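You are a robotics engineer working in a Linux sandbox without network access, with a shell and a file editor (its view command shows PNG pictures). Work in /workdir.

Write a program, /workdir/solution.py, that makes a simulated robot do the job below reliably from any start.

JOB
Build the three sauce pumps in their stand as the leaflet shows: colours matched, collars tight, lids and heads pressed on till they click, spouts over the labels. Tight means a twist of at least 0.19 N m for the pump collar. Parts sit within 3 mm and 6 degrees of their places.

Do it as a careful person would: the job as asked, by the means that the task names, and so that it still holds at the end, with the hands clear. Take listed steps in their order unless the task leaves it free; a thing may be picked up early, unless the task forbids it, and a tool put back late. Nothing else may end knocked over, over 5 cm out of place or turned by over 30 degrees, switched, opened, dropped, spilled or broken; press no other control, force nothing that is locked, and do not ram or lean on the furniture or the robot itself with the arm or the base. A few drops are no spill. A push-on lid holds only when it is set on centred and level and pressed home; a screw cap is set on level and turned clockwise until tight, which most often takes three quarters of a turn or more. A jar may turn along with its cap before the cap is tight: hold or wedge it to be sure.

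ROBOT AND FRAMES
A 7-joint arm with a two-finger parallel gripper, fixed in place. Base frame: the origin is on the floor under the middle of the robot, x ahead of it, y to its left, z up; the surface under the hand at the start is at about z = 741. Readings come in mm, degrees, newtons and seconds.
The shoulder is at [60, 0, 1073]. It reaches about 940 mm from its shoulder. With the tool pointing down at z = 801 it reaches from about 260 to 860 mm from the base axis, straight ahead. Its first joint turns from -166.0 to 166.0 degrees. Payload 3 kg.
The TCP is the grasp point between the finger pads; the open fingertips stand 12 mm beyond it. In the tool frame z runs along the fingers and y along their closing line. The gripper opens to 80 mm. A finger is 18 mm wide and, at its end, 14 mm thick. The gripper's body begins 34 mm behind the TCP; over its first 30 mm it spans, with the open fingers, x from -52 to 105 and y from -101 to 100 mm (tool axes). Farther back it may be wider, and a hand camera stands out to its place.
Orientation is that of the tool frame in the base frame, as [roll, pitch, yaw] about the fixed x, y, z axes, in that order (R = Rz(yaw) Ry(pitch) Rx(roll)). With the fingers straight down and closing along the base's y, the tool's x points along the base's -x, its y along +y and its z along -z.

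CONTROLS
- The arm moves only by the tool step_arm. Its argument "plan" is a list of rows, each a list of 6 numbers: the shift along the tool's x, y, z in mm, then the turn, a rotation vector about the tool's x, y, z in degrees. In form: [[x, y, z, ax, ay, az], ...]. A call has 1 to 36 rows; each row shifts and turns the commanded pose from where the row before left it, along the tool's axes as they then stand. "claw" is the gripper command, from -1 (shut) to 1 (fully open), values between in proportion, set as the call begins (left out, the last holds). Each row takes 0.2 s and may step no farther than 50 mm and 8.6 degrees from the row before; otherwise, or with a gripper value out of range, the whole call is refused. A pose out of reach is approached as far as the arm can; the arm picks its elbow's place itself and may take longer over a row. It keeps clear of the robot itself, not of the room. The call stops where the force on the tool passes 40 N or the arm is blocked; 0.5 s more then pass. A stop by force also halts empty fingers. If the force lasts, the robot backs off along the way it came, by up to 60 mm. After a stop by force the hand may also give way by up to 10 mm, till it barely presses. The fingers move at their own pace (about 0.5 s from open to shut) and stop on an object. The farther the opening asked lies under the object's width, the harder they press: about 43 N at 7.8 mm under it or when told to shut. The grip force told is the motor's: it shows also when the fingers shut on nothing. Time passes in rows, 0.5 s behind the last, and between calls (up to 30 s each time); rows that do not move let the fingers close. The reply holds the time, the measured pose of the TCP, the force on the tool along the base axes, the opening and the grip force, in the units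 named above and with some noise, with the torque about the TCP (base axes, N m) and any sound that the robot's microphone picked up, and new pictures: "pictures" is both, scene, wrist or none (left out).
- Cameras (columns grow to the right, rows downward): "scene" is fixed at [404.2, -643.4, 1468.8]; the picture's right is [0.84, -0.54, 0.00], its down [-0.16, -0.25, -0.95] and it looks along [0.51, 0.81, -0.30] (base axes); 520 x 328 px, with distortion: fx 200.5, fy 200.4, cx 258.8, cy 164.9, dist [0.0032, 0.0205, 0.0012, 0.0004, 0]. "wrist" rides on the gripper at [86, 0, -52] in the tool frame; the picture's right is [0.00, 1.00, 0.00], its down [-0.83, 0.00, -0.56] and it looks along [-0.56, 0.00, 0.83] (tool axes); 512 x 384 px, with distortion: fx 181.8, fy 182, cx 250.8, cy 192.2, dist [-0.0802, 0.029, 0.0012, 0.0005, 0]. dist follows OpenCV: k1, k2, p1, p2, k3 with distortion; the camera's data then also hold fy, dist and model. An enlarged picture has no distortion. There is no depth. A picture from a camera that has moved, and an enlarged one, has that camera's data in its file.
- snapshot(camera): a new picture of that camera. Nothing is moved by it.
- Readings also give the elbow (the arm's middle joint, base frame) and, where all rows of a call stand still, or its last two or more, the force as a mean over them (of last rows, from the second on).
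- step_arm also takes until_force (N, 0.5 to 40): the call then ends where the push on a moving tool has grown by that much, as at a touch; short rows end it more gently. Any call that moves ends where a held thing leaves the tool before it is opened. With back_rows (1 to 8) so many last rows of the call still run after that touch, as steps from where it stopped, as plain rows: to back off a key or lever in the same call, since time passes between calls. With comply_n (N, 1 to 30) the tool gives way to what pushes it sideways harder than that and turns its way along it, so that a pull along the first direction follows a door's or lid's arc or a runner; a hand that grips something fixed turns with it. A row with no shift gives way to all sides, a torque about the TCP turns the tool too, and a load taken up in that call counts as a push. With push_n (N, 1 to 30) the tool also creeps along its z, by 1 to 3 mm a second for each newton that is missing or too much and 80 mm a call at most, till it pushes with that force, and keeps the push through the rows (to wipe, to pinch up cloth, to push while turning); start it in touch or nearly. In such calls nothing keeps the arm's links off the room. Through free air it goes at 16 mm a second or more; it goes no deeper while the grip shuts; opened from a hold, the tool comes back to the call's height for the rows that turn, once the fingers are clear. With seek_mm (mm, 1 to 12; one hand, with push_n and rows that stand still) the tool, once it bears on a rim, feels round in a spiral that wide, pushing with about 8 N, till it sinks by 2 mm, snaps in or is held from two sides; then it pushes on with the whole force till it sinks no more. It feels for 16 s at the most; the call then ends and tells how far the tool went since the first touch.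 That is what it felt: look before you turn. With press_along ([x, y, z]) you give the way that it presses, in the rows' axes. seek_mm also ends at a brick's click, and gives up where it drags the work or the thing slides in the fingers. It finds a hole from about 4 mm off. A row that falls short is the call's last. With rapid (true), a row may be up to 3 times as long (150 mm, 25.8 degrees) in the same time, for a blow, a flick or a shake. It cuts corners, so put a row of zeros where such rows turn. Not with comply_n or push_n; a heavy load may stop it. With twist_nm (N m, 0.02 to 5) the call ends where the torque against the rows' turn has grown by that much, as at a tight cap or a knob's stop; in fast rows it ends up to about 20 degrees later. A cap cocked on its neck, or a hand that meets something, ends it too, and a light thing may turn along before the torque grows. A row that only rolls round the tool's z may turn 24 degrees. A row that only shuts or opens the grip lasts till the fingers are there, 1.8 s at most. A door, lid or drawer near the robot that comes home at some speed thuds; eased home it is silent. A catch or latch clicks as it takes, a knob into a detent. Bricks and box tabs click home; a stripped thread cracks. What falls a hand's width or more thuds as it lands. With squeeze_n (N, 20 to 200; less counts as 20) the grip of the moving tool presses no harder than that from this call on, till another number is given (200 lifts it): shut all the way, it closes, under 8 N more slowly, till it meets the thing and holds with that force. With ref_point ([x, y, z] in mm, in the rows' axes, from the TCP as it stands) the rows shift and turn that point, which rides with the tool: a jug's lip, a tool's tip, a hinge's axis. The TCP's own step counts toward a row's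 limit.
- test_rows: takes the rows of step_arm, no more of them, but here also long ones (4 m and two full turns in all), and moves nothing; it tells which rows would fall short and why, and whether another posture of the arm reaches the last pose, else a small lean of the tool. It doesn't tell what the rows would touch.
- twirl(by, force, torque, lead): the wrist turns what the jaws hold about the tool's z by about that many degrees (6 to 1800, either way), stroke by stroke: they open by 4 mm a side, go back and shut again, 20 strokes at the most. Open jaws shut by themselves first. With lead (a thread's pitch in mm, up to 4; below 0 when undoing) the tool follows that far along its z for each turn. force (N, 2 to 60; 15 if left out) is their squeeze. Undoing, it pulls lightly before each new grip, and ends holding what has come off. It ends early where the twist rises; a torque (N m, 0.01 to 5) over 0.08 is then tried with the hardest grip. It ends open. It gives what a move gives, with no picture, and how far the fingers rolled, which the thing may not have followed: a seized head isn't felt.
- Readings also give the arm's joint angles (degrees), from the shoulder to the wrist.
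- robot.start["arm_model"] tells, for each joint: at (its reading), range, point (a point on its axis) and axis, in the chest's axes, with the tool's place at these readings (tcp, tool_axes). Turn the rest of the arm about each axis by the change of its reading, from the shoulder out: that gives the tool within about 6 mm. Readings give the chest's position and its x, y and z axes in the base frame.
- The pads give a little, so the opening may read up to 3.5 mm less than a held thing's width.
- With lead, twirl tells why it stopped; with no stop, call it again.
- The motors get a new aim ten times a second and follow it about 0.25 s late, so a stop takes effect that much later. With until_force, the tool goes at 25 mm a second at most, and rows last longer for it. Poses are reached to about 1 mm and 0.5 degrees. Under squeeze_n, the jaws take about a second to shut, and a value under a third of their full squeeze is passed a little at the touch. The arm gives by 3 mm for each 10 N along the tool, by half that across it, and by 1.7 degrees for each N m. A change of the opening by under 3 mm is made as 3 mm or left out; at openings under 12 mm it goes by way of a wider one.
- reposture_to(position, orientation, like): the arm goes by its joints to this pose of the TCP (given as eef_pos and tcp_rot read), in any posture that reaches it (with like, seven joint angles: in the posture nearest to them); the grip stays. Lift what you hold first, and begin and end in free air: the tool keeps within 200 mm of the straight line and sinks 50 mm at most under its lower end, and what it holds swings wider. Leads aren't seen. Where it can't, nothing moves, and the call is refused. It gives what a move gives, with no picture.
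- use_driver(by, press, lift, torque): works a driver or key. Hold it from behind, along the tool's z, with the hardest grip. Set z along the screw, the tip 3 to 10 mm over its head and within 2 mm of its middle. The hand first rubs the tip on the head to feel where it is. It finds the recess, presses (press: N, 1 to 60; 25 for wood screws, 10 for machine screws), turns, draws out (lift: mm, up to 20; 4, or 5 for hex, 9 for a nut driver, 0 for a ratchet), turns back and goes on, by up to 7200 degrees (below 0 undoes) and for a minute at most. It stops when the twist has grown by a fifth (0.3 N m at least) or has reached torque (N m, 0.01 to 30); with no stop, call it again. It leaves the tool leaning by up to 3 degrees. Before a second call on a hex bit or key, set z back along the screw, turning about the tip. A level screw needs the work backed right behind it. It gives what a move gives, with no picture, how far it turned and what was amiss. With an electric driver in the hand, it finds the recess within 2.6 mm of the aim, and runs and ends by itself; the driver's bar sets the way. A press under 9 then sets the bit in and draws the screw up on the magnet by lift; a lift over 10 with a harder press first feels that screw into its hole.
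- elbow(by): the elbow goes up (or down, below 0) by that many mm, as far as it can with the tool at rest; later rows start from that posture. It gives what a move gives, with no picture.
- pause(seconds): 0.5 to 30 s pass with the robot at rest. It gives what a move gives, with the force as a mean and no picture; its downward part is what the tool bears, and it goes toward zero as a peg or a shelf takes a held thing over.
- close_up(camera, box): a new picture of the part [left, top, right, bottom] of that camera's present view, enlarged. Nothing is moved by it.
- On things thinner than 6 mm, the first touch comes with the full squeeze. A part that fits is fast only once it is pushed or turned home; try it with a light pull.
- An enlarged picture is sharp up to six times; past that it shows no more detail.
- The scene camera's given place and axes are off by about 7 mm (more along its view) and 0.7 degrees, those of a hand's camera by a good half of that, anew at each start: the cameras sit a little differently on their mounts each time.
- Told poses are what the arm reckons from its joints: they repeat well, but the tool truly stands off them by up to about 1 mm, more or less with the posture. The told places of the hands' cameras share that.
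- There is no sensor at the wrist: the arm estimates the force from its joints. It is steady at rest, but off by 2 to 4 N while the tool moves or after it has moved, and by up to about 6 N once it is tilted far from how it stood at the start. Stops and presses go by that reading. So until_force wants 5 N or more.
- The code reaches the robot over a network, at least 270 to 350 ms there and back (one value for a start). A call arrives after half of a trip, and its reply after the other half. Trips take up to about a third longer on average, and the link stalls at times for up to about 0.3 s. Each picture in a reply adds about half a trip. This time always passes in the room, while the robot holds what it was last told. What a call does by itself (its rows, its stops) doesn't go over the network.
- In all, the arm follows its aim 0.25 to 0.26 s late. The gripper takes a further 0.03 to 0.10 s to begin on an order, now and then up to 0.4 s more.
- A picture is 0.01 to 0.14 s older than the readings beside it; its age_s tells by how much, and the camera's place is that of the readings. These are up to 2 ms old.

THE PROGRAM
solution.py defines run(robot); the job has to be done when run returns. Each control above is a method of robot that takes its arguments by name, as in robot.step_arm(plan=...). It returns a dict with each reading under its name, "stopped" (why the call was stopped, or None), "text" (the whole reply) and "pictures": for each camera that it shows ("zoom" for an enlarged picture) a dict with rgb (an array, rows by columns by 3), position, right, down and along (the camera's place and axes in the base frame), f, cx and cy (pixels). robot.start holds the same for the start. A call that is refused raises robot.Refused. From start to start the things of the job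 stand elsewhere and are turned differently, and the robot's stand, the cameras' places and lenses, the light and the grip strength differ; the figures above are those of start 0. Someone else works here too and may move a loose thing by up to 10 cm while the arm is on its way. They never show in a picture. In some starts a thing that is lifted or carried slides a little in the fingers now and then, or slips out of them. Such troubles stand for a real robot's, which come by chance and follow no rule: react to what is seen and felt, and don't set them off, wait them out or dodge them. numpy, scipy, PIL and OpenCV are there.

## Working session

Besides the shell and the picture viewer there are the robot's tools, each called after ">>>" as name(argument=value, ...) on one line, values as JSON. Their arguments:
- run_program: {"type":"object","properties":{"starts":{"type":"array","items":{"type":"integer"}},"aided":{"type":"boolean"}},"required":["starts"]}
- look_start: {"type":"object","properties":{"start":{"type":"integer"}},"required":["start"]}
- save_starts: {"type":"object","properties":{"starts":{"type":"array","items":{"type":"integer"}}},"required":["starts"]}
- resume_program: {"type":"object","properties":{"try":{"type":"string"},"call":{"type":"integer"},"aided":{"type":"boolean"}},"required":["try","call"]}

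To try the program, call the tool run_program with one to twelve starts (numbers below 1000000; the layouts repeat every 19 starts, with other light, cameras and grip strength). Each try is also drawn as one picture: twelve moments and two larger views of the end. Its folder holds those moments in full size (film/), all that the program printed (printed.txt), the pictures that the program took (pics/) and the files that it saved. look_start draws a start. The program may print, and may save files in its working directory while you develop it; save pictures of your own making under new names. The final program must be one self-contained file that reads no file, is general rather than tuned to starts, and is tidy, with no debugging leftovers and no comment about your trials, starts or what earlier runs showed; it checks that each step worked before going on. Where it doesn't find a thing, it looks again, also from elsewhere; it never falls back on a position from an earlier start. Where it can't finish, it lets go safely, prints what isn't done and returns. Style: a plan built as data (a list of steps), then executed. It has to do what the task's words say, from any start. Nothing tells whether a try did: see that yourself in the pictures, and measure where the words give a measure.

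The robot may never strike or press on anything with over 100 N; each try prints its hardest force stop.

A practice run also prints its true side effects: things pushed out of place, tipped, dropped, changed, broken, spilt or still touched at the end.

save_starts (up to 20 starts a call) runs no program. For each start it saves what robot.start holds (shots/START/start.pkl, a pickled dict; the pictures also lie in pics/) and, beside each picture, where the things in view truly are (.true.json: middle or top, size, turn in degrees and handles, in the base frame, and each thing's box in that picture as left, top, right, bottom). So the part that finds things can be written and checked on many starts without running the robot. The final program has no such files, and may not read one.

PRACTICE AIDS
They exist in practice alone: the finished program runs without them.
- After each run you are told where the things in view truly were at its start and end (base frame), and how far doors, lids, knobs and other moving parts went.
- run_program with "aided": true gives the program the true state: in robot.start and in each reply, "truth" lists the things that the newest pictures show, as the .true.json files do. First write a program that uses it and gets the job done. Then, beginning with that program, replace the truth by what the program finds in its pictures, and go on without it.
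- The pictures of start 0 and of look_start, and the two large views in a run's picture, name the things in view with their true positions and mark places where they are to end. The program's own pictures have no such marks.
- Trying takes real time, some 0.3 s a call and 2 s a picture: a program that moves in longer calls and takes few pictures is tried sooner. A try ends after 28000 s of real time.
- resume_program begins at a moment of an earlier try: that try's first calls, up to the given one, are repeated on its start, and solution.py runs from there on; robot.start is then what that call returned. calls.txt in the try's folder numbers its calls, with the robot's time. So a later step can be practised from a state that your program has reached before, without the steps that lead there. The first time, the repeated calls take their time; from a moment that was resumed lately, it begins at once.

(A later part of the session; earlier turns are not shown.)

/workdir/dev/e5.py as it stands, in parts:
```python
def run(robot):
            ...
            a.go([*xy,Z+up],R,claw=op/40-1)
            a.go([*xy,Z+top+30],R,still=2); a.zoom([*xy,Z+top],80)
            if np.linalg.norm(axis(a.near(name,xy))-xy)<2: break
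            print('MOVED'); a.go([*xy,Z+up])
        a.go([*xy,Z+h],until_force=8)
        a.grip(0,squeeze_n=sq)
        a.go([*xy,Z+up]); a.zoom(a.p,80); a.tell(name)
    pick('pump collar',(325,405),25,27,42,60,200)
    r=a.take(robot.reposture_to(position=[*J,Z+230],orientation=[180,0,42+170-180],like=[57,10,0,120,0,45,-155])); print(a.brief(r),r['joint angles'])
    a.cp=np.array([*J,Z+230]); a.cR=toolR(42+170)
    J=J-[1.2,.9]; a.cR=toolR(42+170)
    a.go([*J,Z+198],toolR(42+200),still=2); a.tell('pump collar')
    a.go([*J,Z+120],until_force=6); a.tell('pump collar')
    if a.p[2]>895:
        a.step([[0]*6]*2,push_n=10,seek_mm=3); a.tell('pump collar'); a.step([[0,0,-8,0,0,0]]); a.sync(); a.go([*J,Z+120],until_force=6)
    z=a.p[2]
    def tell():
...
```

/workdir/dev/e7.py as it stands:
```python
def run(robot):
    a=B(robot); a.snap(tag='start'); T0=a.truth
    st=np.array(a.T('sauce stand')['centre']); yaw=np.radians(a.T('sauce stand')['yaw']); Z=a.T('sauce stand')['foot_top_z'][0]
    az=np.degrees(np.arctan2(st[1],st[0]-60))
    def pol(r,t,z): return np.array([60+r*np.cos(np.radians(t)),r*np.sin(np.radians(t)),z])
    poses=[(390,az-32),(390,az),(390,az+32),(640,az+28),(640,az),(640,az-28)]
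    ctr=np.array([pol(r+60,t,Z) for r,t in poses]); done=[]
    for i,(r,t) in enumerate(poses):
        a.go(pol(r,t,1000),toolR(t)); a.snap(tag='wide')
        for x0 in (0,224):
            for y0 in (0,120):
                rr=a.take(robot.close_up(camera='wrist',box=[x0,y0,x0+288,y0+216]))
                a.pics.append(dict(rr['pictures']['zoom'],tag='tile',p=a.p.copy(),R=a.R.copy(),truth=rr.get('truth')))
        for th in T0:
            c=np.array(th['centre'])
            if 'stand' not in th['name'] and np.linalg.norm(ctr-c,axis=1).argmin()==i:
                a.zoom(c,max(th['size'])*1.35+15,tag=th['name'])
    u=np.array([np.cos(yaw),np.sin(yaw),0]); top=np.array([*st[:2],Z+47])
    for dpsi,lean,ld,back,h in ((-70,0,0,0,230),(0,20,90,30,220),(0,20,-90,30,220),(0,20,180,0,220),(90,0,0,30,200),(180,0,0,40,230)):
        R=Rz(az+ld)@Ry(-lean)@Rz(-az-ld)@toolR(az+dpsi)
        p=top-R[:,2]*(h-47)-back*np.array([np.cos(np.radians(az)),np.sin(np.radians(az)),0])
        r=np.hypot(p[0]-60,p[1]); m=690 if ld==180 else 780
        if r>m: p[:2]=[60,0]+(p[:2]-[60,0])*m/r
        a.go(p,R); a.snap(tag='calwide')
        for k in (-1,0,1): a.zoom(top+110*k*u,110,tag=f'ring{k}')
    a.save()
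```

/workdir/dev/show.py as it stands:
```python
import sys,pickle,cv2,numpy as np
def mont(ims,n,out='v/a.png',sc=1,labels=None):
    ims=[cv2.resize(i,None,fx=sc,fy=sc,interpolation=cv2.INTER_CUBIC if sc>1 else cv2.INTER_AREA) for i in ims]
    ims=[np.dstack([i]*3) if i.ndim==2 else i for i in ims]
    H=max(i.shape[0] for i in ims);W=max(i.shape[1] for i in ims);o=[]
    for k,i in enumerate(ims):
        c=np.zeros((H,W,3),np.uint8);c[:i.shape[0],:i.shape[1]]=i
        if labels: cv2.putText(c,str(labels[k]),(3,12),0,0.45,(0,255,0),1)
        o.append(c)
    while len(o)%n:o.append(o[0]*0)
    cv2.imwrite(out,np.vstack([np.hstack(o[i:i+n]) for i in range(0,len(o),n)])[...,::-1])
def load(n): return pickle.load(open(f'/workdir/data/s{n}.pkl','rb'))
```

View /workdir/v/a.png

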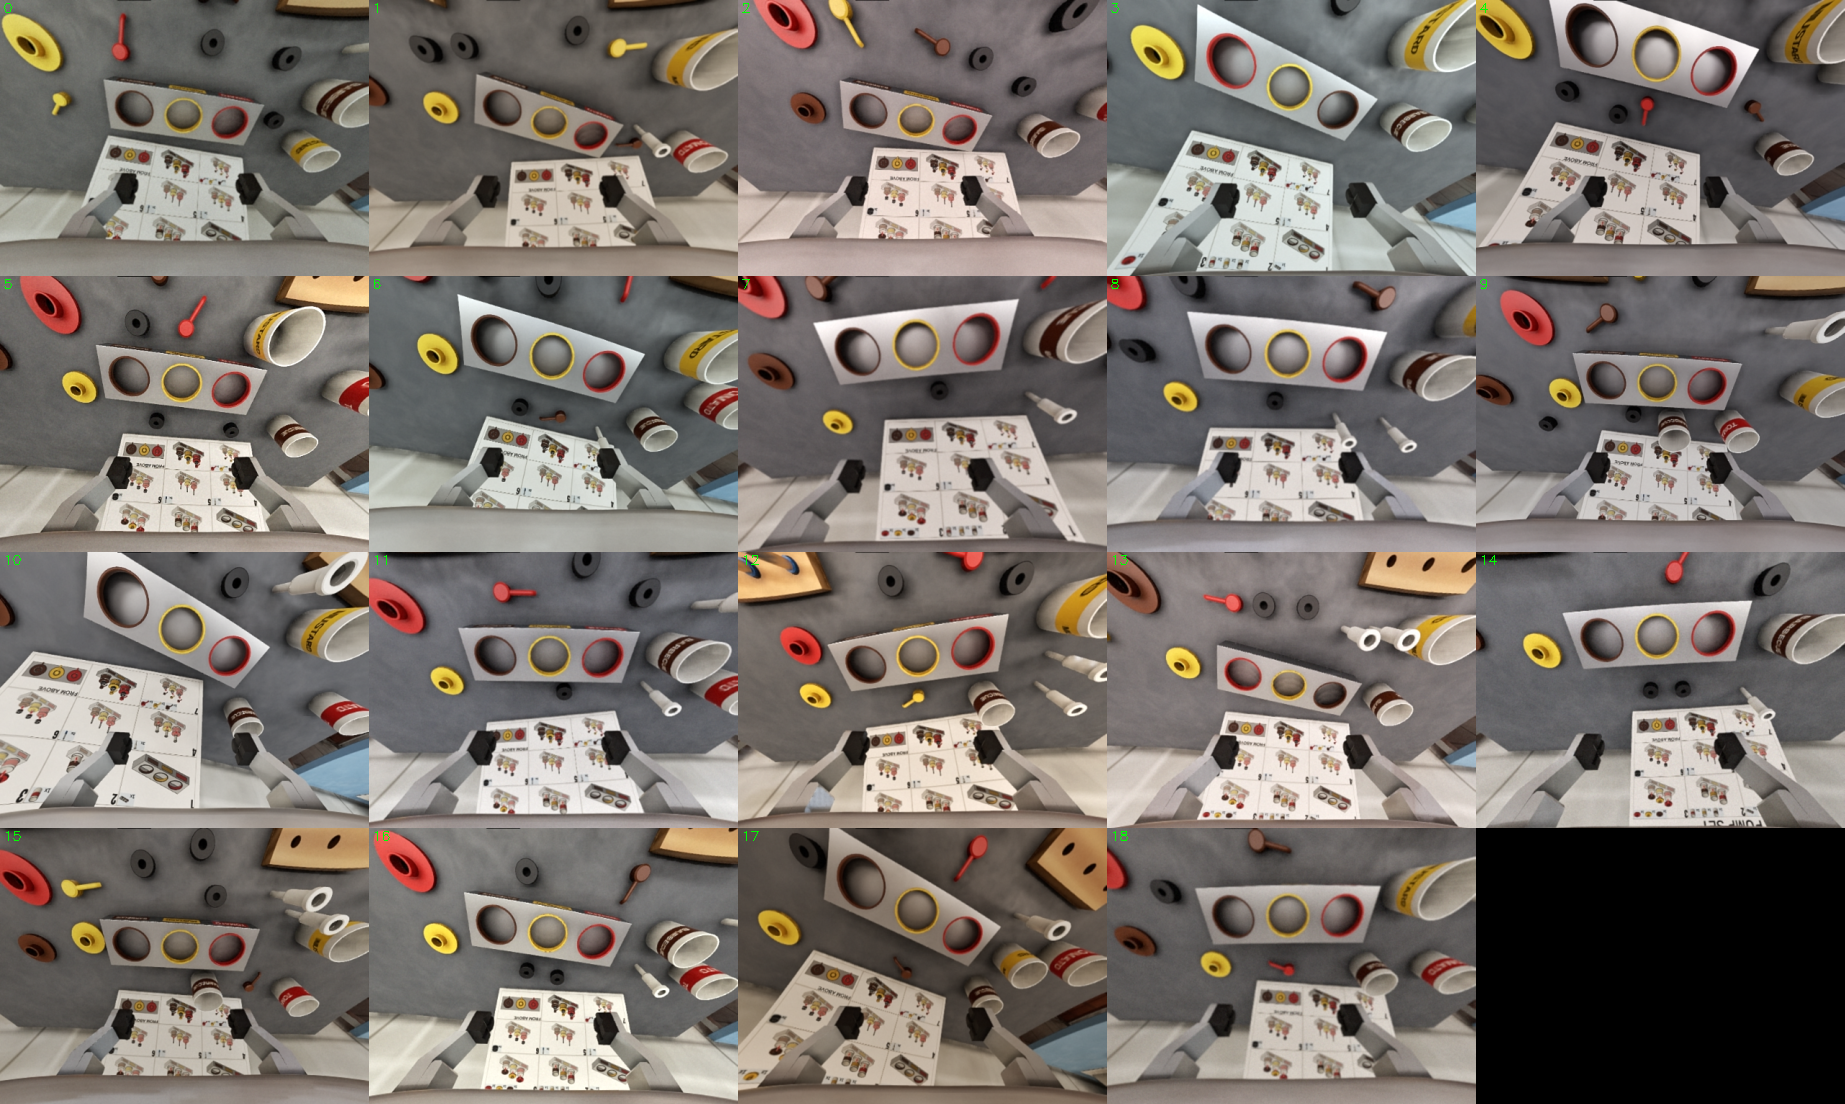

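```bash
cd /workdir && python3 -c "
import sys; sys.path.insert(0,'dev')
from show import *
P=pickle.load(open('runs/004_start6/pics.pkl','rb'))
print([(i,p['tag'],int(p['f'])) for i,p in enumerate(P)])
w=[(i,p) for i,p in enumerate(P) if p['f']>200][:20]
mont([p['rgb'] for i,p in w],4,sc=.9,labels=[i for i,p in w])
"
```

```text
[(0, None, 181), (1, None, 1036), (2, None, 603), (3, None, 551), (4, None, 1060), (5, None, 1058), (6, None, 1060), (7, None, 1058), (8, None, 709), (9, None, 936), (10, None, 974), (11, None, 181), (12, None, 856), (13, None, 181), (14, None, 1057), (15, None, 213), (16, None, 512)]
```

View /workdir/v/a.png

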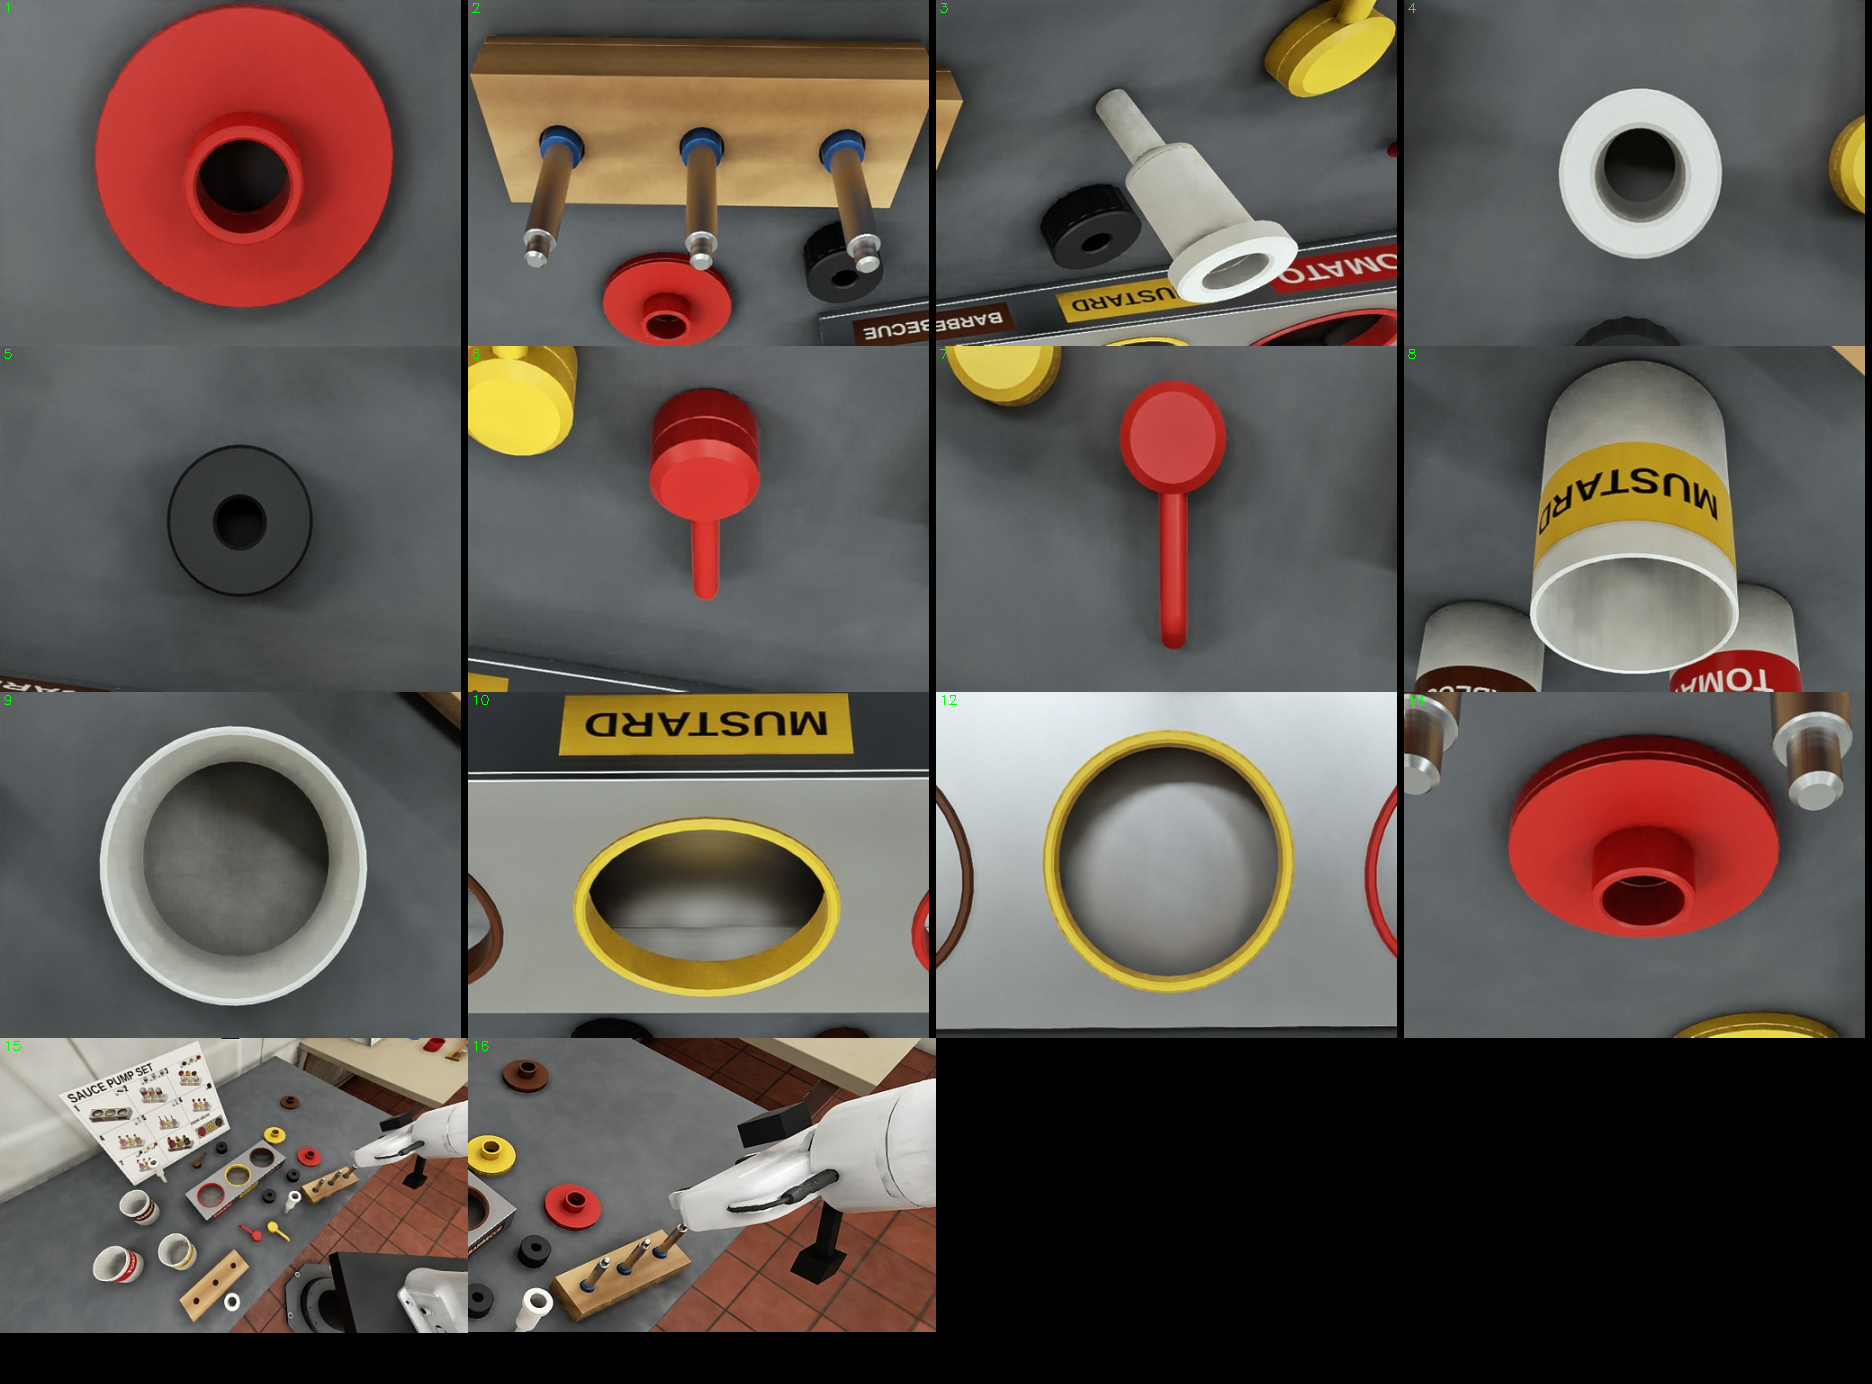

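```bash
mkdir -p /workdir/dev/src && cd /workdir/dev/src && cat > 10_base.py <<'E'
"""Builds the three sauce pumps in their stand.

Every part is a turned shape whose outline is fitted to the wrist camera's pictures: on the
table before it is gripped, in the hand before it is put in, and in its seat afterwards.
Lengths are in mm, angles in degrees; a pose is a 4 x 4 matrix in the base frame.
"""
import itertools
from collections import namedtuple

import cv2
import numpy as np
from scipy.spatial.transform import Rotation

SAUCES = ("tomato", "mustard", "barbecue")
UP = np.array([0.0, 0.0, 1.0])


# ---------------------------------------------------------------- poses

def pose(shift=(0, 0, 0), turn=(0, 0, 0)):
    """The pose with this origin, turned by this rotation vector."""
    matrix = np.eye(4)
    matrix[:3, :3] = cv2.Rodrigues(np.radians(np.array(turn, float)))[0]
    matrix[:3, 3] = shift
    return matrix


def inverse(matrix):
    return np.linalg.inv(matrix)


def apply(matrix, points):
    return np.asarray(points) @ matrix[:3, :3].T + matrix[:3, 3]


def turn_of(matrix):
    return Rotation.from_matrix(matrix[:3, :3]).as_rotvec(degrees=True)


def length(vectors):
    return np.linalg.norm(vectors, axis=-1)


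def unit(vectors):
    return vectors / np.maximum(length(vectors), 1e-9)[..., None]


def bearing(vector):
    return np.degrees(np.arctan2(vector[1], vector[0]))


def heading(angle):
    return np.array([np.cos(np.radians(angle)), np.sin(np.radians(angle)), 0.0])


def wrap(angle):
    return (angle + 180) % 360 - 180


def tilt_of(matrix):
    return np.degrees(np.arccos(np.clip(matrix[2, 2], -1, 1)))


def raised(matrix, height):
    return pose(height * UP) @ matrix


def turned_about(point, turn):
    return pose(point, turn) @ pose(-np.asarray(point))


def lattice(*axes):
    return np.stack(np.meshgrid(*axes, indexing="ij"), -1).reshape(-1, len(axes)).astype(float)


E
cat > 20_shapes.py <<'E'
# ---------------------------------------------------------------- shapes

class Turned:
    """A solid of revolution about z. The outline runs up the outside and down the inside; each
    corner is (radius, height), with a third entry where the paint changes."""

    def __init__(self, outline, at=np.eye(4)):
        self.at = at
        self.corner = np.array([entry[:2] for entry in outline], float)
        self.side = np.roll(self.corner, -1, 0) - self.corner
        self.normal = unit(self.side[:, ::-1] * [1, -1])
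        self.paint = np.array(list(itertools.accumulate(
            (entry[2] if len(entry) > 2 else "" for entry in outline), lambda old, new: new or old)))

    @staticmethod
    def rings(corners, spacing):
        """Points round the given circles, with each one's circle and its outward direction."""
        counts = np.where(corners[:, 0] > 0, np.maximum(12, 2 * np.pi * corners[:, 0] / spacing), 0).astype(int)
        which = np.repeat(np.arange(len(corners)), counts)
        angle = 2 * np.pi * np.arange(len(which)) / counts[which]
        outward = np.stack([np.cos(angle), np.sin(angle), 0 * angle], 1)
        return outward * corners[which, :1] + UP * corners[which, 1:], which, outward

    def surface(self, spacing):
        """Points spread over the faces, with their normals and paints."""
        counts = np.ceil(length(self.side) / spacing).astype(int) * (length(self.side) > 1.9)
        face = np.repeat(np.arange(len(counts)), counts)
        share = np.concatenate([(np.arange(count) + 0.5) / max(count, 1) for count in counts])
        points, which, outward = self.rings(self.corner[face] + share[:, None] * self.side[face], spacing)
        normal = self.normal[face[which]]
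        return points, outward * normal[:, :1] + UP * normal[:, 1:], self.paint[face[which]]

    def edges(self, eye, spacing):
        """Points and tangents of the outline, sharp creases and paint borders as the eye sees them."""
        points, which, outward = self.rings(self.corner, spacing)
        sight = np.stack([((eye - points) * outward).sum(1), eye[2] - points[:, 2]], 1)
        before, after = self.normal[which - 1], self.normal[which]
        facing = ((before * sight).sum(1) > 0).astype(int) + ((after * sight).sum(1) > 0)
        convex = before[:, 0] * after[:, 1] > before[:, 1] * after[:, 0]
        marked = (self.paint[which - 1] != self.paint[which]) | (convex & ((before * after).sum(1) < 0.3))
        keep = ((facing == 1) & convex) | ((facing == 2) & marked)
        points, tangents = [points[keep]], [np.cross(UP, outward[keep])]
        for start, side, normal in zip(self.corner, self.side, self.normal):
            reach = normal[0] * length(eye[:2])
            level = normal @ start - normal[1] * eye[2]
            count = int(length(side) / spacing)
            if count and abs(level) < abs(reach):
                along = start + np.outer((np.arange(count) + 0.5) / count, side)
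                for sign in (-1, 1):
                    out = heading(bearing(eye) + sign * np.degrees(np.arccos(level / reach)))
                    points.append(out * along[:, :1] + UP * along[:, 1:])
                    tangents.append(np.tile(unit(out * side[0] + UP * side[1]), (count, 1)))
        return np.concatenate(points), np.concatenate(tangents)

    def hides(self, points, eye):
        """Which of the points lie behind this solid."""
        ray = unit(eye - points)
        across, up = self.normal[:, 0], self.normal[:, 1]
        level = (self.normal * self.corner).sum(1) - up * points[:, 2:]
        slope = -up * ray[:, 2:]
        a = across ** 2 * (ray[:, :2] ** 2).sum(1)[:, None] - slope ** 2
        b = across ** 2 * (ray * points)[:, :2].sum(1)[:, None] - slope * level
        c = across ** 2 * (points[:, :2] ** 2).sum(1)[:, None] - level ** 2
        root = np.sqrt(np.maximum(b * b - a * c, 0))
        hidden = np.zeros(len(points), bool)
        for sign in (-1, 1):
            far = (sign * root - b) / np.where(a == 0, 1e-12, a)
            x, y, z = (points[:, None, k] + far * ray[:, None, k] for k in range(3))
            radius, height = np.hypot(x, y) - self.corner[:, 0], z - self.corner[:, 1]
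            share = (radius * self.side[:, 0] + height * self.side[:, 1]) / (self.side ** 2).sum(1)
            on_face = (np.abs(radius * across + height * up) < 0.01) & (np.abs(share - 0.5) <= 0.5)
            hidden |= (on_face & (far > 0.3) & (far < length(eye - points)[:, None])).any(1)
        return hidden


class Block:
    """A box between two corners."""

    def __init__(self, low, high, paint="plain", at=np.eye(4)):
        self.at, self.paint = at, paint
        self.low, self.high = np.minimum(low, high).astype(float), np.maximum(low, high).astype(float)

    def spans(self, spacing):
        return [np.linspace(a, b, int((b - a) / spacing) + 2) for a, b in zip(self.low, self.high)]

    def surface(self, spacing):
        points, normals = [], []
        for axis, (end, sign) in itertools.product(range(3), ((self.low, -1), (self.high, 1))):
            spans = self.spans(spacing)
            spans[axis] = end[axis:axis + 1]
            points.append(lattice(*spans))
            normals.append(np.tile(sign * np.eye(3)[axis], (len(points[-1]), 1)))
        points = np.concatenate(points)
        return points, np.concatenate(normals), np.full(len(points), self.paint)

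    def edges(self, eye, spacing):
        """The rim of the top face; a plain block has none."""
        points, tangents = [np.zeros((0, 3))], [np.zeros((0, 3))]
        for axis in range(2 * (self.paint != "plain")):
            spans = [span[[0, -1]] for span in self.spans(spacing)[:2]] + [self.high[2:]]
            spans[axis] = self.spans(spacing)[axis][1:-1]
            points.append(lattice(*spans))
            tangents.append(np.tile(np.eye(3)[axis], (len(points[-1]), 1)))
        return np.concatenate(points), np.concatenate(tangents)

    def hides(self, points, eye):
        ray = eye - points + 1e-9
        one, other = (self.low - points) / ray, (self.high - points) / ray
        enter, leave = np.minimum(one, other).max(-1), np.maximum(one, other).min(-1)
        return np.maximum(enter, 0.005) < np.minimum(leave, 1)

    def distance(self, points):
        outside = np.maximum(self.low - points, points - self.high)
        return length(np.maximum(outside, 0)) + np.minimum(outside.max(-1), 0)


RING_PITCH = 108.0


def solids_of(kind, sauce):
    """The solids of a thing, in a frame at the middle of its foot. Spouts point along -y."""
    if kind == "stand":
        return [Block((-170, -56, 0), (170, 56, 44))] + [
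            Turned([(43, 44, paint), (43, 46), (42, 47), (40, 47), (39, 46), (39, 43, "plain"), (44, 43), (44, 44)],
                   pose((RING_PITCH * (index - 1), 0, 0))) for index, paint in enumerate(SAUCES)]
    if kind == "rack":
        return [Block((-90, -30, 0), (90, 30, 30), "wood")]
    outline = {
        "jar": [(0, 0, "white"), (37.5, 0), (38, 0.5), (38, 46, sauce), (38, 81.5, "white"), (38, 94.5), (37.5, 95),
                (36.5, 95), (36, 94.5), (36, 3, "plain"), (0, 3)],
        "lid": [(38.5, 0, sauce), (40.8, 0), (41.5, 0.7), (41.5, 9.3), (40.8, 10), (16, 10), (16, 24.3), (15.3, 25),
                (13.2, 25), (12.5, 24.3, "plain"), (12.5, 6, sauce), (38.5, 6)],
        "barrel": [(0, 0, "white"), (6, 0), (6, 55), (11, 55), (11.5, 55.5), (11.5, 104), (15.3, 104), (16, 104.7),
                   (16, 112.3), (15.3, 113), (9.7, 113), (9, 112.3), (9, 58, "plain"), (0, 58)],
        "plunger": [(0, 0, "blue"), (7.5, 0), (8.5, 1), (8.5, 34), (7.5, 35), (6, 35, "plain"), (6, 82), (5, 83),
                    (4, 83), (4, 92), (3, 93), (0, 93)],
        "collar": [(17, 0, "black"), (20, 0), (21, 1), (21, 24), (20, 25), (7.8, 25), (7, 24.2), (7, 21), (17, 21)],
        "head": [(4, 0, sauce), (14, 0), (15, 1), (15, 19), (12, 22), (0, 22), (0, 10), (4, 10)],
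    }[kind]
    solids = [Turned(outline)]
    if kind == "head":
        solids.append(Turned([(0, 13, sauce), (4, 13), (4, 58), (3, 60), (1, 61), (0, 61)],
                             pose((0, 0, 14), (90, 0, 0))))
    return solids


class Thing:
    """Something on the table or in the hand; its pose is None while it is not known."""

    def __init__(self, kind, sauce=None, at=None):
        self.kind, self.sauce, self.pose = kind, sauce, at
        self.solids = solids_of(kind, sauce)
        faces = [(solid.at, *solid.surface(6)) for solid in self.solids]
        self.points = np.concatenate([apply(frame, points) for frame, points, _, _ in faces])
        self.normals = np.concatenate([normals @ frame[:3, :3].T for frame, _, normals, _ in faces])
        self.paints = np.concatenate([paints for *_, paints in faces])
        self.middle = (self.points.min(0) + self.points.max(0)) / 2
        self.radius = length(self.points - self.middle).max() + 3

    def __str__(self):
        return f"{self.sauce} {self.kind}" if self.sauce else self.kind

    def centre(self):
        return apply(self.pose, self.middle)

    def edges(self, eye, spacing):
        points, tangents = [], []
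        for solid in self.solids:
            frame = self.pose @ solid.at
            local, along = solid.edges(apply(inverse(frame), eye), spacing)
            points.append(apply(frame, local))
            tangents.append(along @ frame[:3, :3].T)
        return np.concatenate(points), np.concatenate(tangents)

    def hides(self, points, eye):
        hidden = np.zeros(len(points), bool)
        near = length(np.cross(self.centre() - eye, unit(points - eye))) < self.radius
        for solid in self.solids if near.any() else ():
            back = inverse(self.pose @ solid.at)
            hidden[near] |= solid.hides(apply(back, points[near]), apply(back, eye))
        return hidden


def hand_blocks(gap):
    """The hand as boxes in the tool frame; the two fingers come first."""
    half = gap / 2
    return ([Block((-9.5, side * half, -34), (9.5, side * (half + 15), 12)) for side in (-1, 1)]
            + [Block((-11, side * half, -34), (11, side * (half + 27), -10)) for side in (-1, 1)]
            + [Block((-24, -101, -60), (24, 101, -34)), Block((-33, -104, -110), (33, 104, -55)),
               Block((73, -15, -110), (105, 15, -36)), Block((0, -15, -110), (105, 15, -68)),
               Block((-52, -15, -110), (-24, 15, -30)), Block((-60, -90, -270), (60, 60, -95))])


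E
cat > 30_view.py <<'E'
# ---------------------------------------------------------------- pictures

class View:
    """A picture of the wrist camera, with the hand as it stood then."""

    def __init__(self, picture, tool, gap, mount):
        self.tool, self.gap, self.mount = tool, gap, mount
        self.told = pose(picture["position"])
        axes = np.array([picture["right"], picture["down"], picture["along"]]).T
        self.told[:3, :3] = Rotation.from_matrix(axes).as_matrix()
        self.focal = np.array([picture["f"], picture.get("fy", picture["f"])])
        self.middle = np.array([picture["cx"], picture["cy"]])
        self.lens = np.array(picture.get("dist", np.zeros(5)), float)
        self.rgb = np.asarray(picture["rgb"])
        self.size = np.array(self.rgb.shape[1::-1])
        self.smooth = cv2.GaussianBlur(self.rgb.astype(np.float32), (0, 0), 0.8)

    @property
    def camera(self):
        return self.told @ self.mount

    @property
    def eye(self):
        return self.camera[:3, 3]

    def pixels(self, points):
        local = apply(inverse(self.camera), points)
        x, y = (np.clip(local[..., k] / np.maximum(local[..., 2], 1e-3), -9, 9) for k in (0, 1))
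        k1, k2, p1, p2, k3 = self.lens
        r2 = x * x + y * y
        gain = 1 + r2 * (k1 + r2 * (k2 + r2 * k3)) + 2 * (p1 * y + p2 * x)
        return np.stack([x * gain + p2 * r2, y * gain + p1 * r2], -1) * self.focal + self.middle

    def scale(self, point):
        """Pixels for each mm at this point."""
        return self.focal[0] / max(apply(inverse(self.camera), point)[2], 30)

    def shows(self, points, things=()):
        """Which points lie in the picture, hidden neither by the hand nor by these things."""
        seen = (np.abs(self.pixels(points) - (self.size - 1) / 2) < self.size / 2 - 4).all(-1)
        back = inverse(self.tool)
        local, eye = apply(back, points), apply(back, self.eye)
        for block in hand_blocks(self.gap)[:5]:
            seen &= ~block.hides(local, eye)
        for thing in things:
            seen[seen] = ~thing.hides(points[seen], self.eye)
        return seen

    def outline(self, thing, others, spacing):
        """The visible edge points of a thing, with their pixels and the normals there."""
        points, tangents = thing.edges(self.eye, spacing / self.scale(thing.centre()))
        seen = self.shows(points, [thing, *others])
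        points, pixels = points[seen], self.pixels(points[seen])
        along = unit(self.pixels(points + 0.01 * tangents[seen]) - pixels)
        return points, pixels, along[:, ::-1] * [1, -1]


def sample(image, pixels):
    """The image at a two-dimensional array of pixels."""
    return cv2.remap(image, pixels.astype(np.float32), None, cv2.INTER_LINEAR, borderMode=cv2.BORDER_REPLICATE)


def crossings(view, pixels, normals, reach):
    """Where edges cross the normal of each pixel: their offsets, and their strengths from 0 to 1."""
    steps = np.arange(-reach - 2.0, reach + 2.5)
    line = pixels[:, None] + steps[:, None] * normals[:, None]
    aside = normals[:, None, ::-1] * [1.5, -1.5]
    colour = sum(sample(view.smooth, line + side * aside) for side in (-1, 0, 1)) / 3
    change = length(colour[:, 2:] - colour[:, :-2])
    left, mid, right = change[:, :-2], change[:, 1:-1], change[:, 2:]
    peak = (mid > left) & (mid >= right)
    offsets = steps[2:-2] + peak * 0.5 * (right - left) / np.maximum(2 * mid - left - right, 1e-6)
    sharp = np.maximum(mid - 5, 0)
    return offsets, peak * sharp / (sharp + 20)


Fit = namedtuple("Fit", "support count spread")


def fit(thing, views, freedom, others=(), reach=4.0, mount_freedom=(0,) * 6):
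    """Moves a thing so that its outline lies on the edges within reach (mm) in the views.

    freedom tells how far it may be off along and about the base axes; mount_freedom tells the
    same for the camera on its mount. Returns the share of the outline that lies on edges, the
    number of points seen, and the uncertainty that is left in each of the six directions.
    """
    prior = np.array([*freedom, *mount_freedom], float)
    moved = np.zeros(12)
    result = Fit(0.0, 0, prior[:6])
    for share in (1.0, 0.4, 0.0):
        centre, lines = thing.centre(), []
        for view in views:
            points, pixels, normals = view.outline(thing, others, 4)
            if len(points) < 8:
                continue
            span = int(np.clip(share * reach * view.scale(centre), 3, 40))
            pull = np.stack([((view.pixels(points + 0.01 * axis) - pixels) * normals).sum(1) * 100
                             for axis in np.eye(3)], 1)
            axes = view.camera[:3, :3]
            slopes = np.hstack([pull, np.radians(np.cross(points - centre, pull)),
                                -pull @ axes, -np.radians(np.cross(points - view.eye, pull)) @ axes])
            lines.append((slopes * prior, span, *crossings(view, pixels, normals, span)))
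        if not lines:
            return Fit(0.0, 0, prior[:6])
        step = np.zeros(12)
        for narrow in np.linspace(0, 1, 8):
            matrix, push, hits = np.eye(12), -moved, []
            for slopes, span, offsets, strengths in lines:
                width = (0.6 * span) ** (1 - narrow) * max(0.9, 0.15 * span) ** narrow
                miss = offsets - (slopes @ step)[:, None]
                votes = strengths * np.exp(-0.5 * (miss / width) ** 2)
                weights = 0.5 / (votes.sum(1) + 0.15) / width ** 2
                matrix = matrix + slopes.T @ (slopes * (weights * votes.sum(1))[:, None])
                push = push + slopes.T @ (weights * (votes * offsets).sum(1))
                hits.append(np.minimum(1, 4 * strengths * (np.abs(miss) < 1.2)).max(1))
            step = np.linalg.solve(matrix, push)
        moved += step
        step *= prior
        thing.pose = pose(step[:3]) @ turned_about(centre, step[3:6]) @ thing.pose
        views[0].mount[:] = views[0].mount @ pose(step[6:9], step[9:])
        hits = np.concatenate(hits)
        result = Fit(hits.mean(), len(hits), (np.sqrt(np.diag(np.linalg.inv(matrix))) * prior)[:6])
    return result


E
cd /workdir && cat > dev/off.py <<'E'
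import sys,glob,pickle,json
sys.path.insert(0,'/workdir/dev')
from show import mont,load
src=''.join(open(f).read() for f in sorted(glob.glob('/workdir/dev/src/*.py')))
open('/tmp/sol.py','w').write(src); sys.path.insert(0,'/tmp')
from sol import *
import sol
np.set_printoptions(precision=2,suppress=True,linewidth=170)
def tool(p):
    T=np.eye(4);T[:3,:3]=p['R'];T[:3,3]=p['p'];return T
def views(P,mount,gap=80):
    out=[]
    for p in P:
        v=View(p,tool(p),p.get('gap',gap),mount); v.tag=p['tag']; v.truth=p.get('truth'); out.append(v)
    return out
def truths(P):
    out=[]
    for p in P:
        for t in p.get('truth') or []:
            if not any(o['name']==t['name'] and np.linalg.norm(np.subtract(o['centre'],t['centre']))<8 for o in out): out.append(t)
    return out
def thing_of(t):
    w=t['name'].split(); kind=w[-1]; sauce=w[0] if w[0] in SAUCES else None
    T=pose((*t['centre'][:2],t['foot_top_z'][0]),(0,0,t['yaw']))
    if kind=='head': T=T@pose((0,23,0))
    return Thing(kind,sauce,T)
def draw(v,things,others=(),sc=1,col=(0,255,0)):
    im=cv2.resize(v.rgb,None,fx=sc,fy=sc,interpolation=cv2.INTER_CUBIC)
    for t in things:
        pts,px,n=v.outline(t,[o for o in [*things,*others] if o is not t],4)
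        for u in px: cv2.circle(im,tuple(np.round(((u+.5)*sc-.5)*16).astype(int).tolist()),12,col,-1,cv2.LINE_AA,4)
    return im
E
cat > dev/t1.py <<'E'
from off import *
import time
cal={}
for n in range(19):
    P=load(n); mount=np.eye(4); V=views(P,mount); T=truths(P)
    st=thing_of(T[0]); T0=st.pose.copy()
    t=time.time()
    W=[v for v in V if v.tag=='calwide']; R=[v for v in V if str(v.tag).startswith('ring')]
    f0=fit(st,W,(5,5,5,0,0,2),reach=10,mount_freedom=(4,4,8,.5,.5,.5))
    f=fit(st,R,(5,5,5,0,0,2),reach=2,mount_freedom=(4,4,8,.5,.5,.5))
    print(n,len(T),round(f0.support,2),round(f.support,2),f.count,mount[:3,3],turn_of(mount),(st.pose-T0)[:3,3],round(time.time()-t,1),P[0]['f'],P[0]['cx'])
    cal[n]=(mount,st.pose)
    if n==6: mont([draw(v,[st]) for v in R[:9]],3)
pickle.dump(cal,open('data/cal.pkl','wb'))
E
python3 dev/t1.py
```

```text
0 16 0.56 0.25 14301 [ 1.8   0.46 -4.66] [-0.91 -1.66  0.67] [-0.44 -0.1   3.8 ] 0.5 181.8 250.8
1 16 0.56 0.26 14654 [ 1.71 -2.78 -3.37] [-1.34 -0.    0.41] [-0.39  0.04  4.94] 0.5 181.8 250.8
2 16 0.59 0.27 14091 [  5.07  -6.32 -10.21] [-1.17  0.08  0.92] [ 0.58 -0.51  4.22] 0.5 181.8 250.8
3 16 0.56 0.27 13995 [ 3.38 -1.82  5.72] [-0.26 -1.41  1.12] [ 0.76 -0.82  4.16] 0.5 181.8 250.8
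4 16 0.58 0.27 14408 [ 5.38 -1.35 -6.42] [-0.58 -0.75  0.45] [ 0.18 -0.3   4.74] 0.5 181.8 250.8
5 16 0.61 0.29 14290 [ 2.8  -4.22 -2.53] [-0.62 -0.62  0.08] [0.93 0.35 5.06] 0.5 181.8 250.8
6 16 0.59 0.3 14384 [ 9.32  1.3  -8.93] [-0.54 -2.58  1.22] [ 0.23 -0.56  4.49] 0.5 181.8 250.8
7 16 0.55 0.25 13925 [ 7.93 -4.8   0.36] [-0.91 -1.13  2.39] [-0.03 -0.51  4.12] 0.5 181.8 250.8
8 16 0.55 0.24 14085 [ 1.13  1.31 -4.54] [-0.15 -0.51  0.74] [ 0.15 -0.32  4.26] 0.5 181.8 250.8
9 16 0.6 0.28 13977 [ 5.21 -1.17 -5.16] [-0.39 -1.53  0.63] [ 0.27 -0.03  4.83] 0.5 181.8 250.8
10 16 0.58 0.27 14573 [ 4.89 -2.36 -1.56] [-0.48 -1.19  0.51] [-0.3   0.64  4.83] 0.5 181.8 250.8
11 16 0.57 0.26 14159 [ 3.19 -0.51  2.92] [-0.92 -0.26  0.75] [-0.53  0.08  5.14] 0.5 181.8 250.8
12 16 0.58 0.27 14205 [ 1.02 -0.45  1.8 ] [-0.82 -0.56  1.1 ] [ 0.52 -0.31  4.16] 0.5 181.8 250.8
13 16 0.57 0.27 14141 [-1.46 -6.47  3.73] [-1.11  0.22 -0.1 ] [-0.09 -0.97  3.54] 0.5 181.8 250.8
14 16 0.54 0.28 13562 [0.89 0.34 6.83] [-0.63 -0.43  1.34] [-0.06  0.3   4.96] 0.5 181.8 250.8
15 16 0.59 0.3 13810 [  1.    -6.9  -11.04] [-0.93 -0.19  1.62] [-1.02 -0.49  5.19] 0.4 181.8 250.8
16 16 0.57 0.28 14146 [ 6.79 -7.31 -2.21] [-1.18 -0.2  -0.11] [0.48 0.32 4.63] 0.4 181.8 250.8
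17 16 0.57 0.28 14579 [ 4.33 -2.62  0.75] [-0.82 -0.18 -0.2 ] [ 1.45 -0.23  4.2 ] 0.4 181.8 250.8
18 16 0.52 0.26 14029 [ 2.98  1.71 -1.03] [-0.62 -0.18  1.59] [0.44 0.72 3.96] 0.4 181.8 250.8
```

View /workdir/v/a.png

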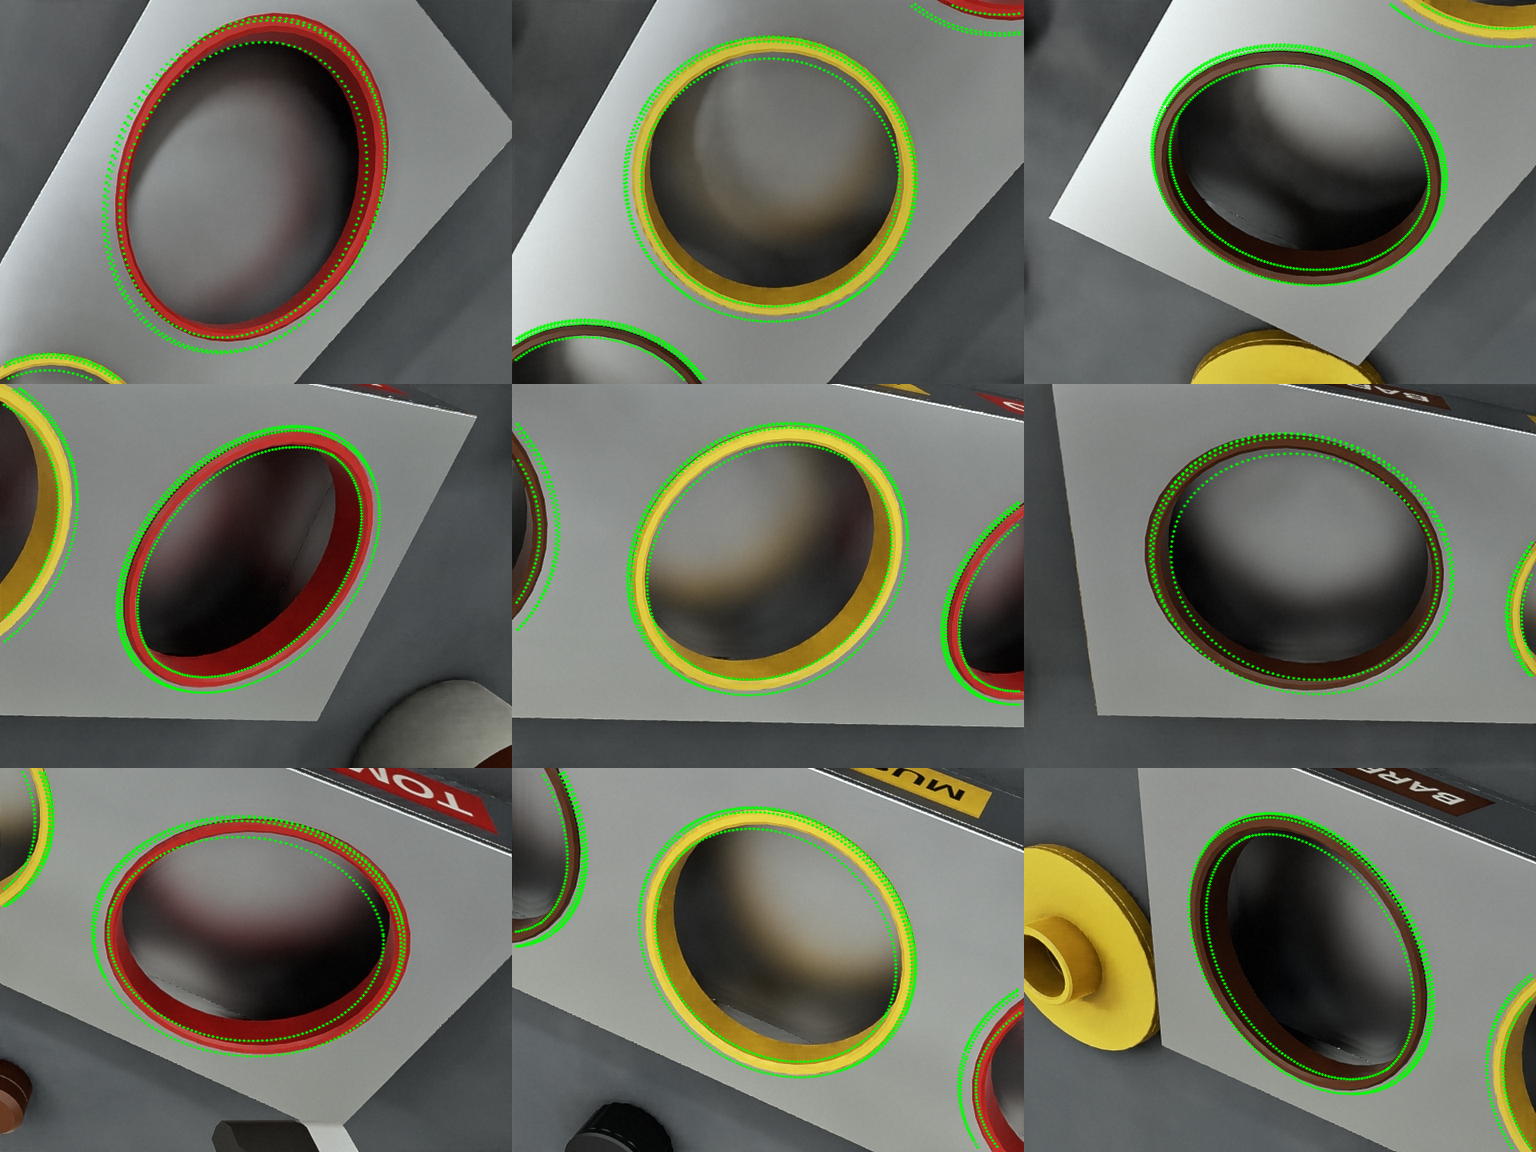

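```bash
cd /workdir && python3 - <<'E'
import re
p='dev/src/20_shapes.py'; s=open(p).read()
s=s.replace('''        keep = ((facing == 1) & convex) | ((facing == 2) & marked)
''','''        painted = self.paint != "plain"
        keep = (((facing == 1) & convex) | ((facing == 2) & marked)) & (painted[which - 1] | painted[which])
''')
s=s.replace("zip(self.corner, self.side, self.normal):","zip(self.corner[painted], self.side[painted], self.normal[painted]):")
s=s.replace("RING_PITCH = 108.0","RING_PITCH = 110.0")
s=s.replace('''[Block((-170, -56, 0), (170, 56, 44))]''','''[Block((-170, -56, 0), (170, 56, 30))]''')
s=s.replace('''[(43, 44, paint), (43, 46), (42, 47), (40, 47), (39, 46), (39, 43, "plain"), (44, 43), (44, 44)]''','''[(43, 46, paint), (42, 47), (40, 47), (39, 46), (39, 32, "plain"), (43, 32)]''')
s=s.replace('(6, 35, "plain")','(6, 35, "steel")')
open(p,'w').write(s)
E
python3 dev/t1.py
```

```text
0 16 0.82 0.8 8363 [-3.1   3.78 -2.05] [-0.06 -0.45 -0.07] [-0.53  0.42 -0.79] 0.3 181.8 250.8
1 16 0.79 0.77 8674 [ 1.12  2.63 -0.28] [0.02 0.09 0.22] [-0.04  0.39 -0.23] 0.3 181.8 250.8
2 16 0.84 0.8 8298 [ 4.85  0.55 -7.96] [0.37 0.23 0.31] [ 0.78  0.01 -0.32] 0.3 181.8 250.8
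3 16 0.82 0.78 8839 [-3.19  0.1   7.7 ] [ 0.35  0.33 -0.24] [ 0.8  -0.13 -0.21] 0.3 181.8 250.8
4 16 0.83 0.8 8538 [ 2.13  1.37 -3.39] [ 0.19  0.11 -0.3 ] [ 0.03 -0.08 -0.  ] 0.3 181.8 250.8
5 16 0.88 0.78 8376 [-0.89 -1.05  0.28] [ 0.23  0.37 -0.67] [0.83 0.78 0.45] 0.3 181.8 250.8
6 16 0.82 0.79 8525 [ 2.08  3.81 -7.17] [ 0.16 -0.66 -0.44] [-0.38  0.11  0.39] 0.3 181.8 250.8
7 16 0.73 0.76 8216 [ 2.63 -2.16  3.56] [-0.09  0.58  0.38] [-0.87  0.58 -0.79] 0.3 181.8 250.8
8 16 0.75 0.8 8293 [ 0.37  1.58 -2.01] [ 0.03 -0.31  0.18] [ 0.42 -0.34 -0.63] 0.3 181.8 250.8
9 16 0.84 0.8 8233 [ 0.8   2.39 -2.8 ] [ 0.48 -0.41 -0.18] [0.2  0.39 0.52] 0.3 181.8 250.8
10 16 0.86 0.75 8709 [ 0.11 -0.74  1.02] [ 0.08 -0.02 -0.26] [-0.3   0.9   0.03] 0.3 181.8 250.8
11 16 0.82 0.78 8339 [1.88 1.75 6.31] [-0.22  0.17  0.07] [-0.66  0.24  0.37] 0.3 181.8 250.8
12 16 0.83 0.79 8407 [-1.54  1.52  5.32] [-0.18  0.27  0.19] [ 0.3   0.09 -0.6 ] 0.3 181.8 250.8
13 16 0.83 0.77 8769 [-1.35 -1.24  5.4 ] [0.02 0.05 0.12] [ 0.06 -0.65  0.05] 0.3 181.8 250.8
14 16 0.81 0.68 8409 [-0.51  1.55 10.62] [-0.05  0.23 -0.2 ] [-0.44  0.61  0.03] 0.3 181.8 250.8
15 16 0.81 0.65 8090 [-0.34 -2.76 -7.77] [ 0.22  0.57 -0.81] [-1.75  0.17  0.12] 0.3 181.8 250.8
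16 16 0.83 0.79 8386 [ 5.8  -3.19  0.87] [-0.1   0.12 -0.79] [0.53 0.51 0.08] 0.3 181.8 250.8
17 16 0.83 0.72 8776 [4.28 0.67 3.91] [ 0.08 -0.17 -0.22] [ 1.32 -0.04 -0.37] 0.3 181.8 250.8
18 16 0.73 0.77 8259 [1.96 3.15 2.74] [-0.03  0.36  0.16] [ 0.33  1.25 -0.84] 0.3 181.8 250.8
```

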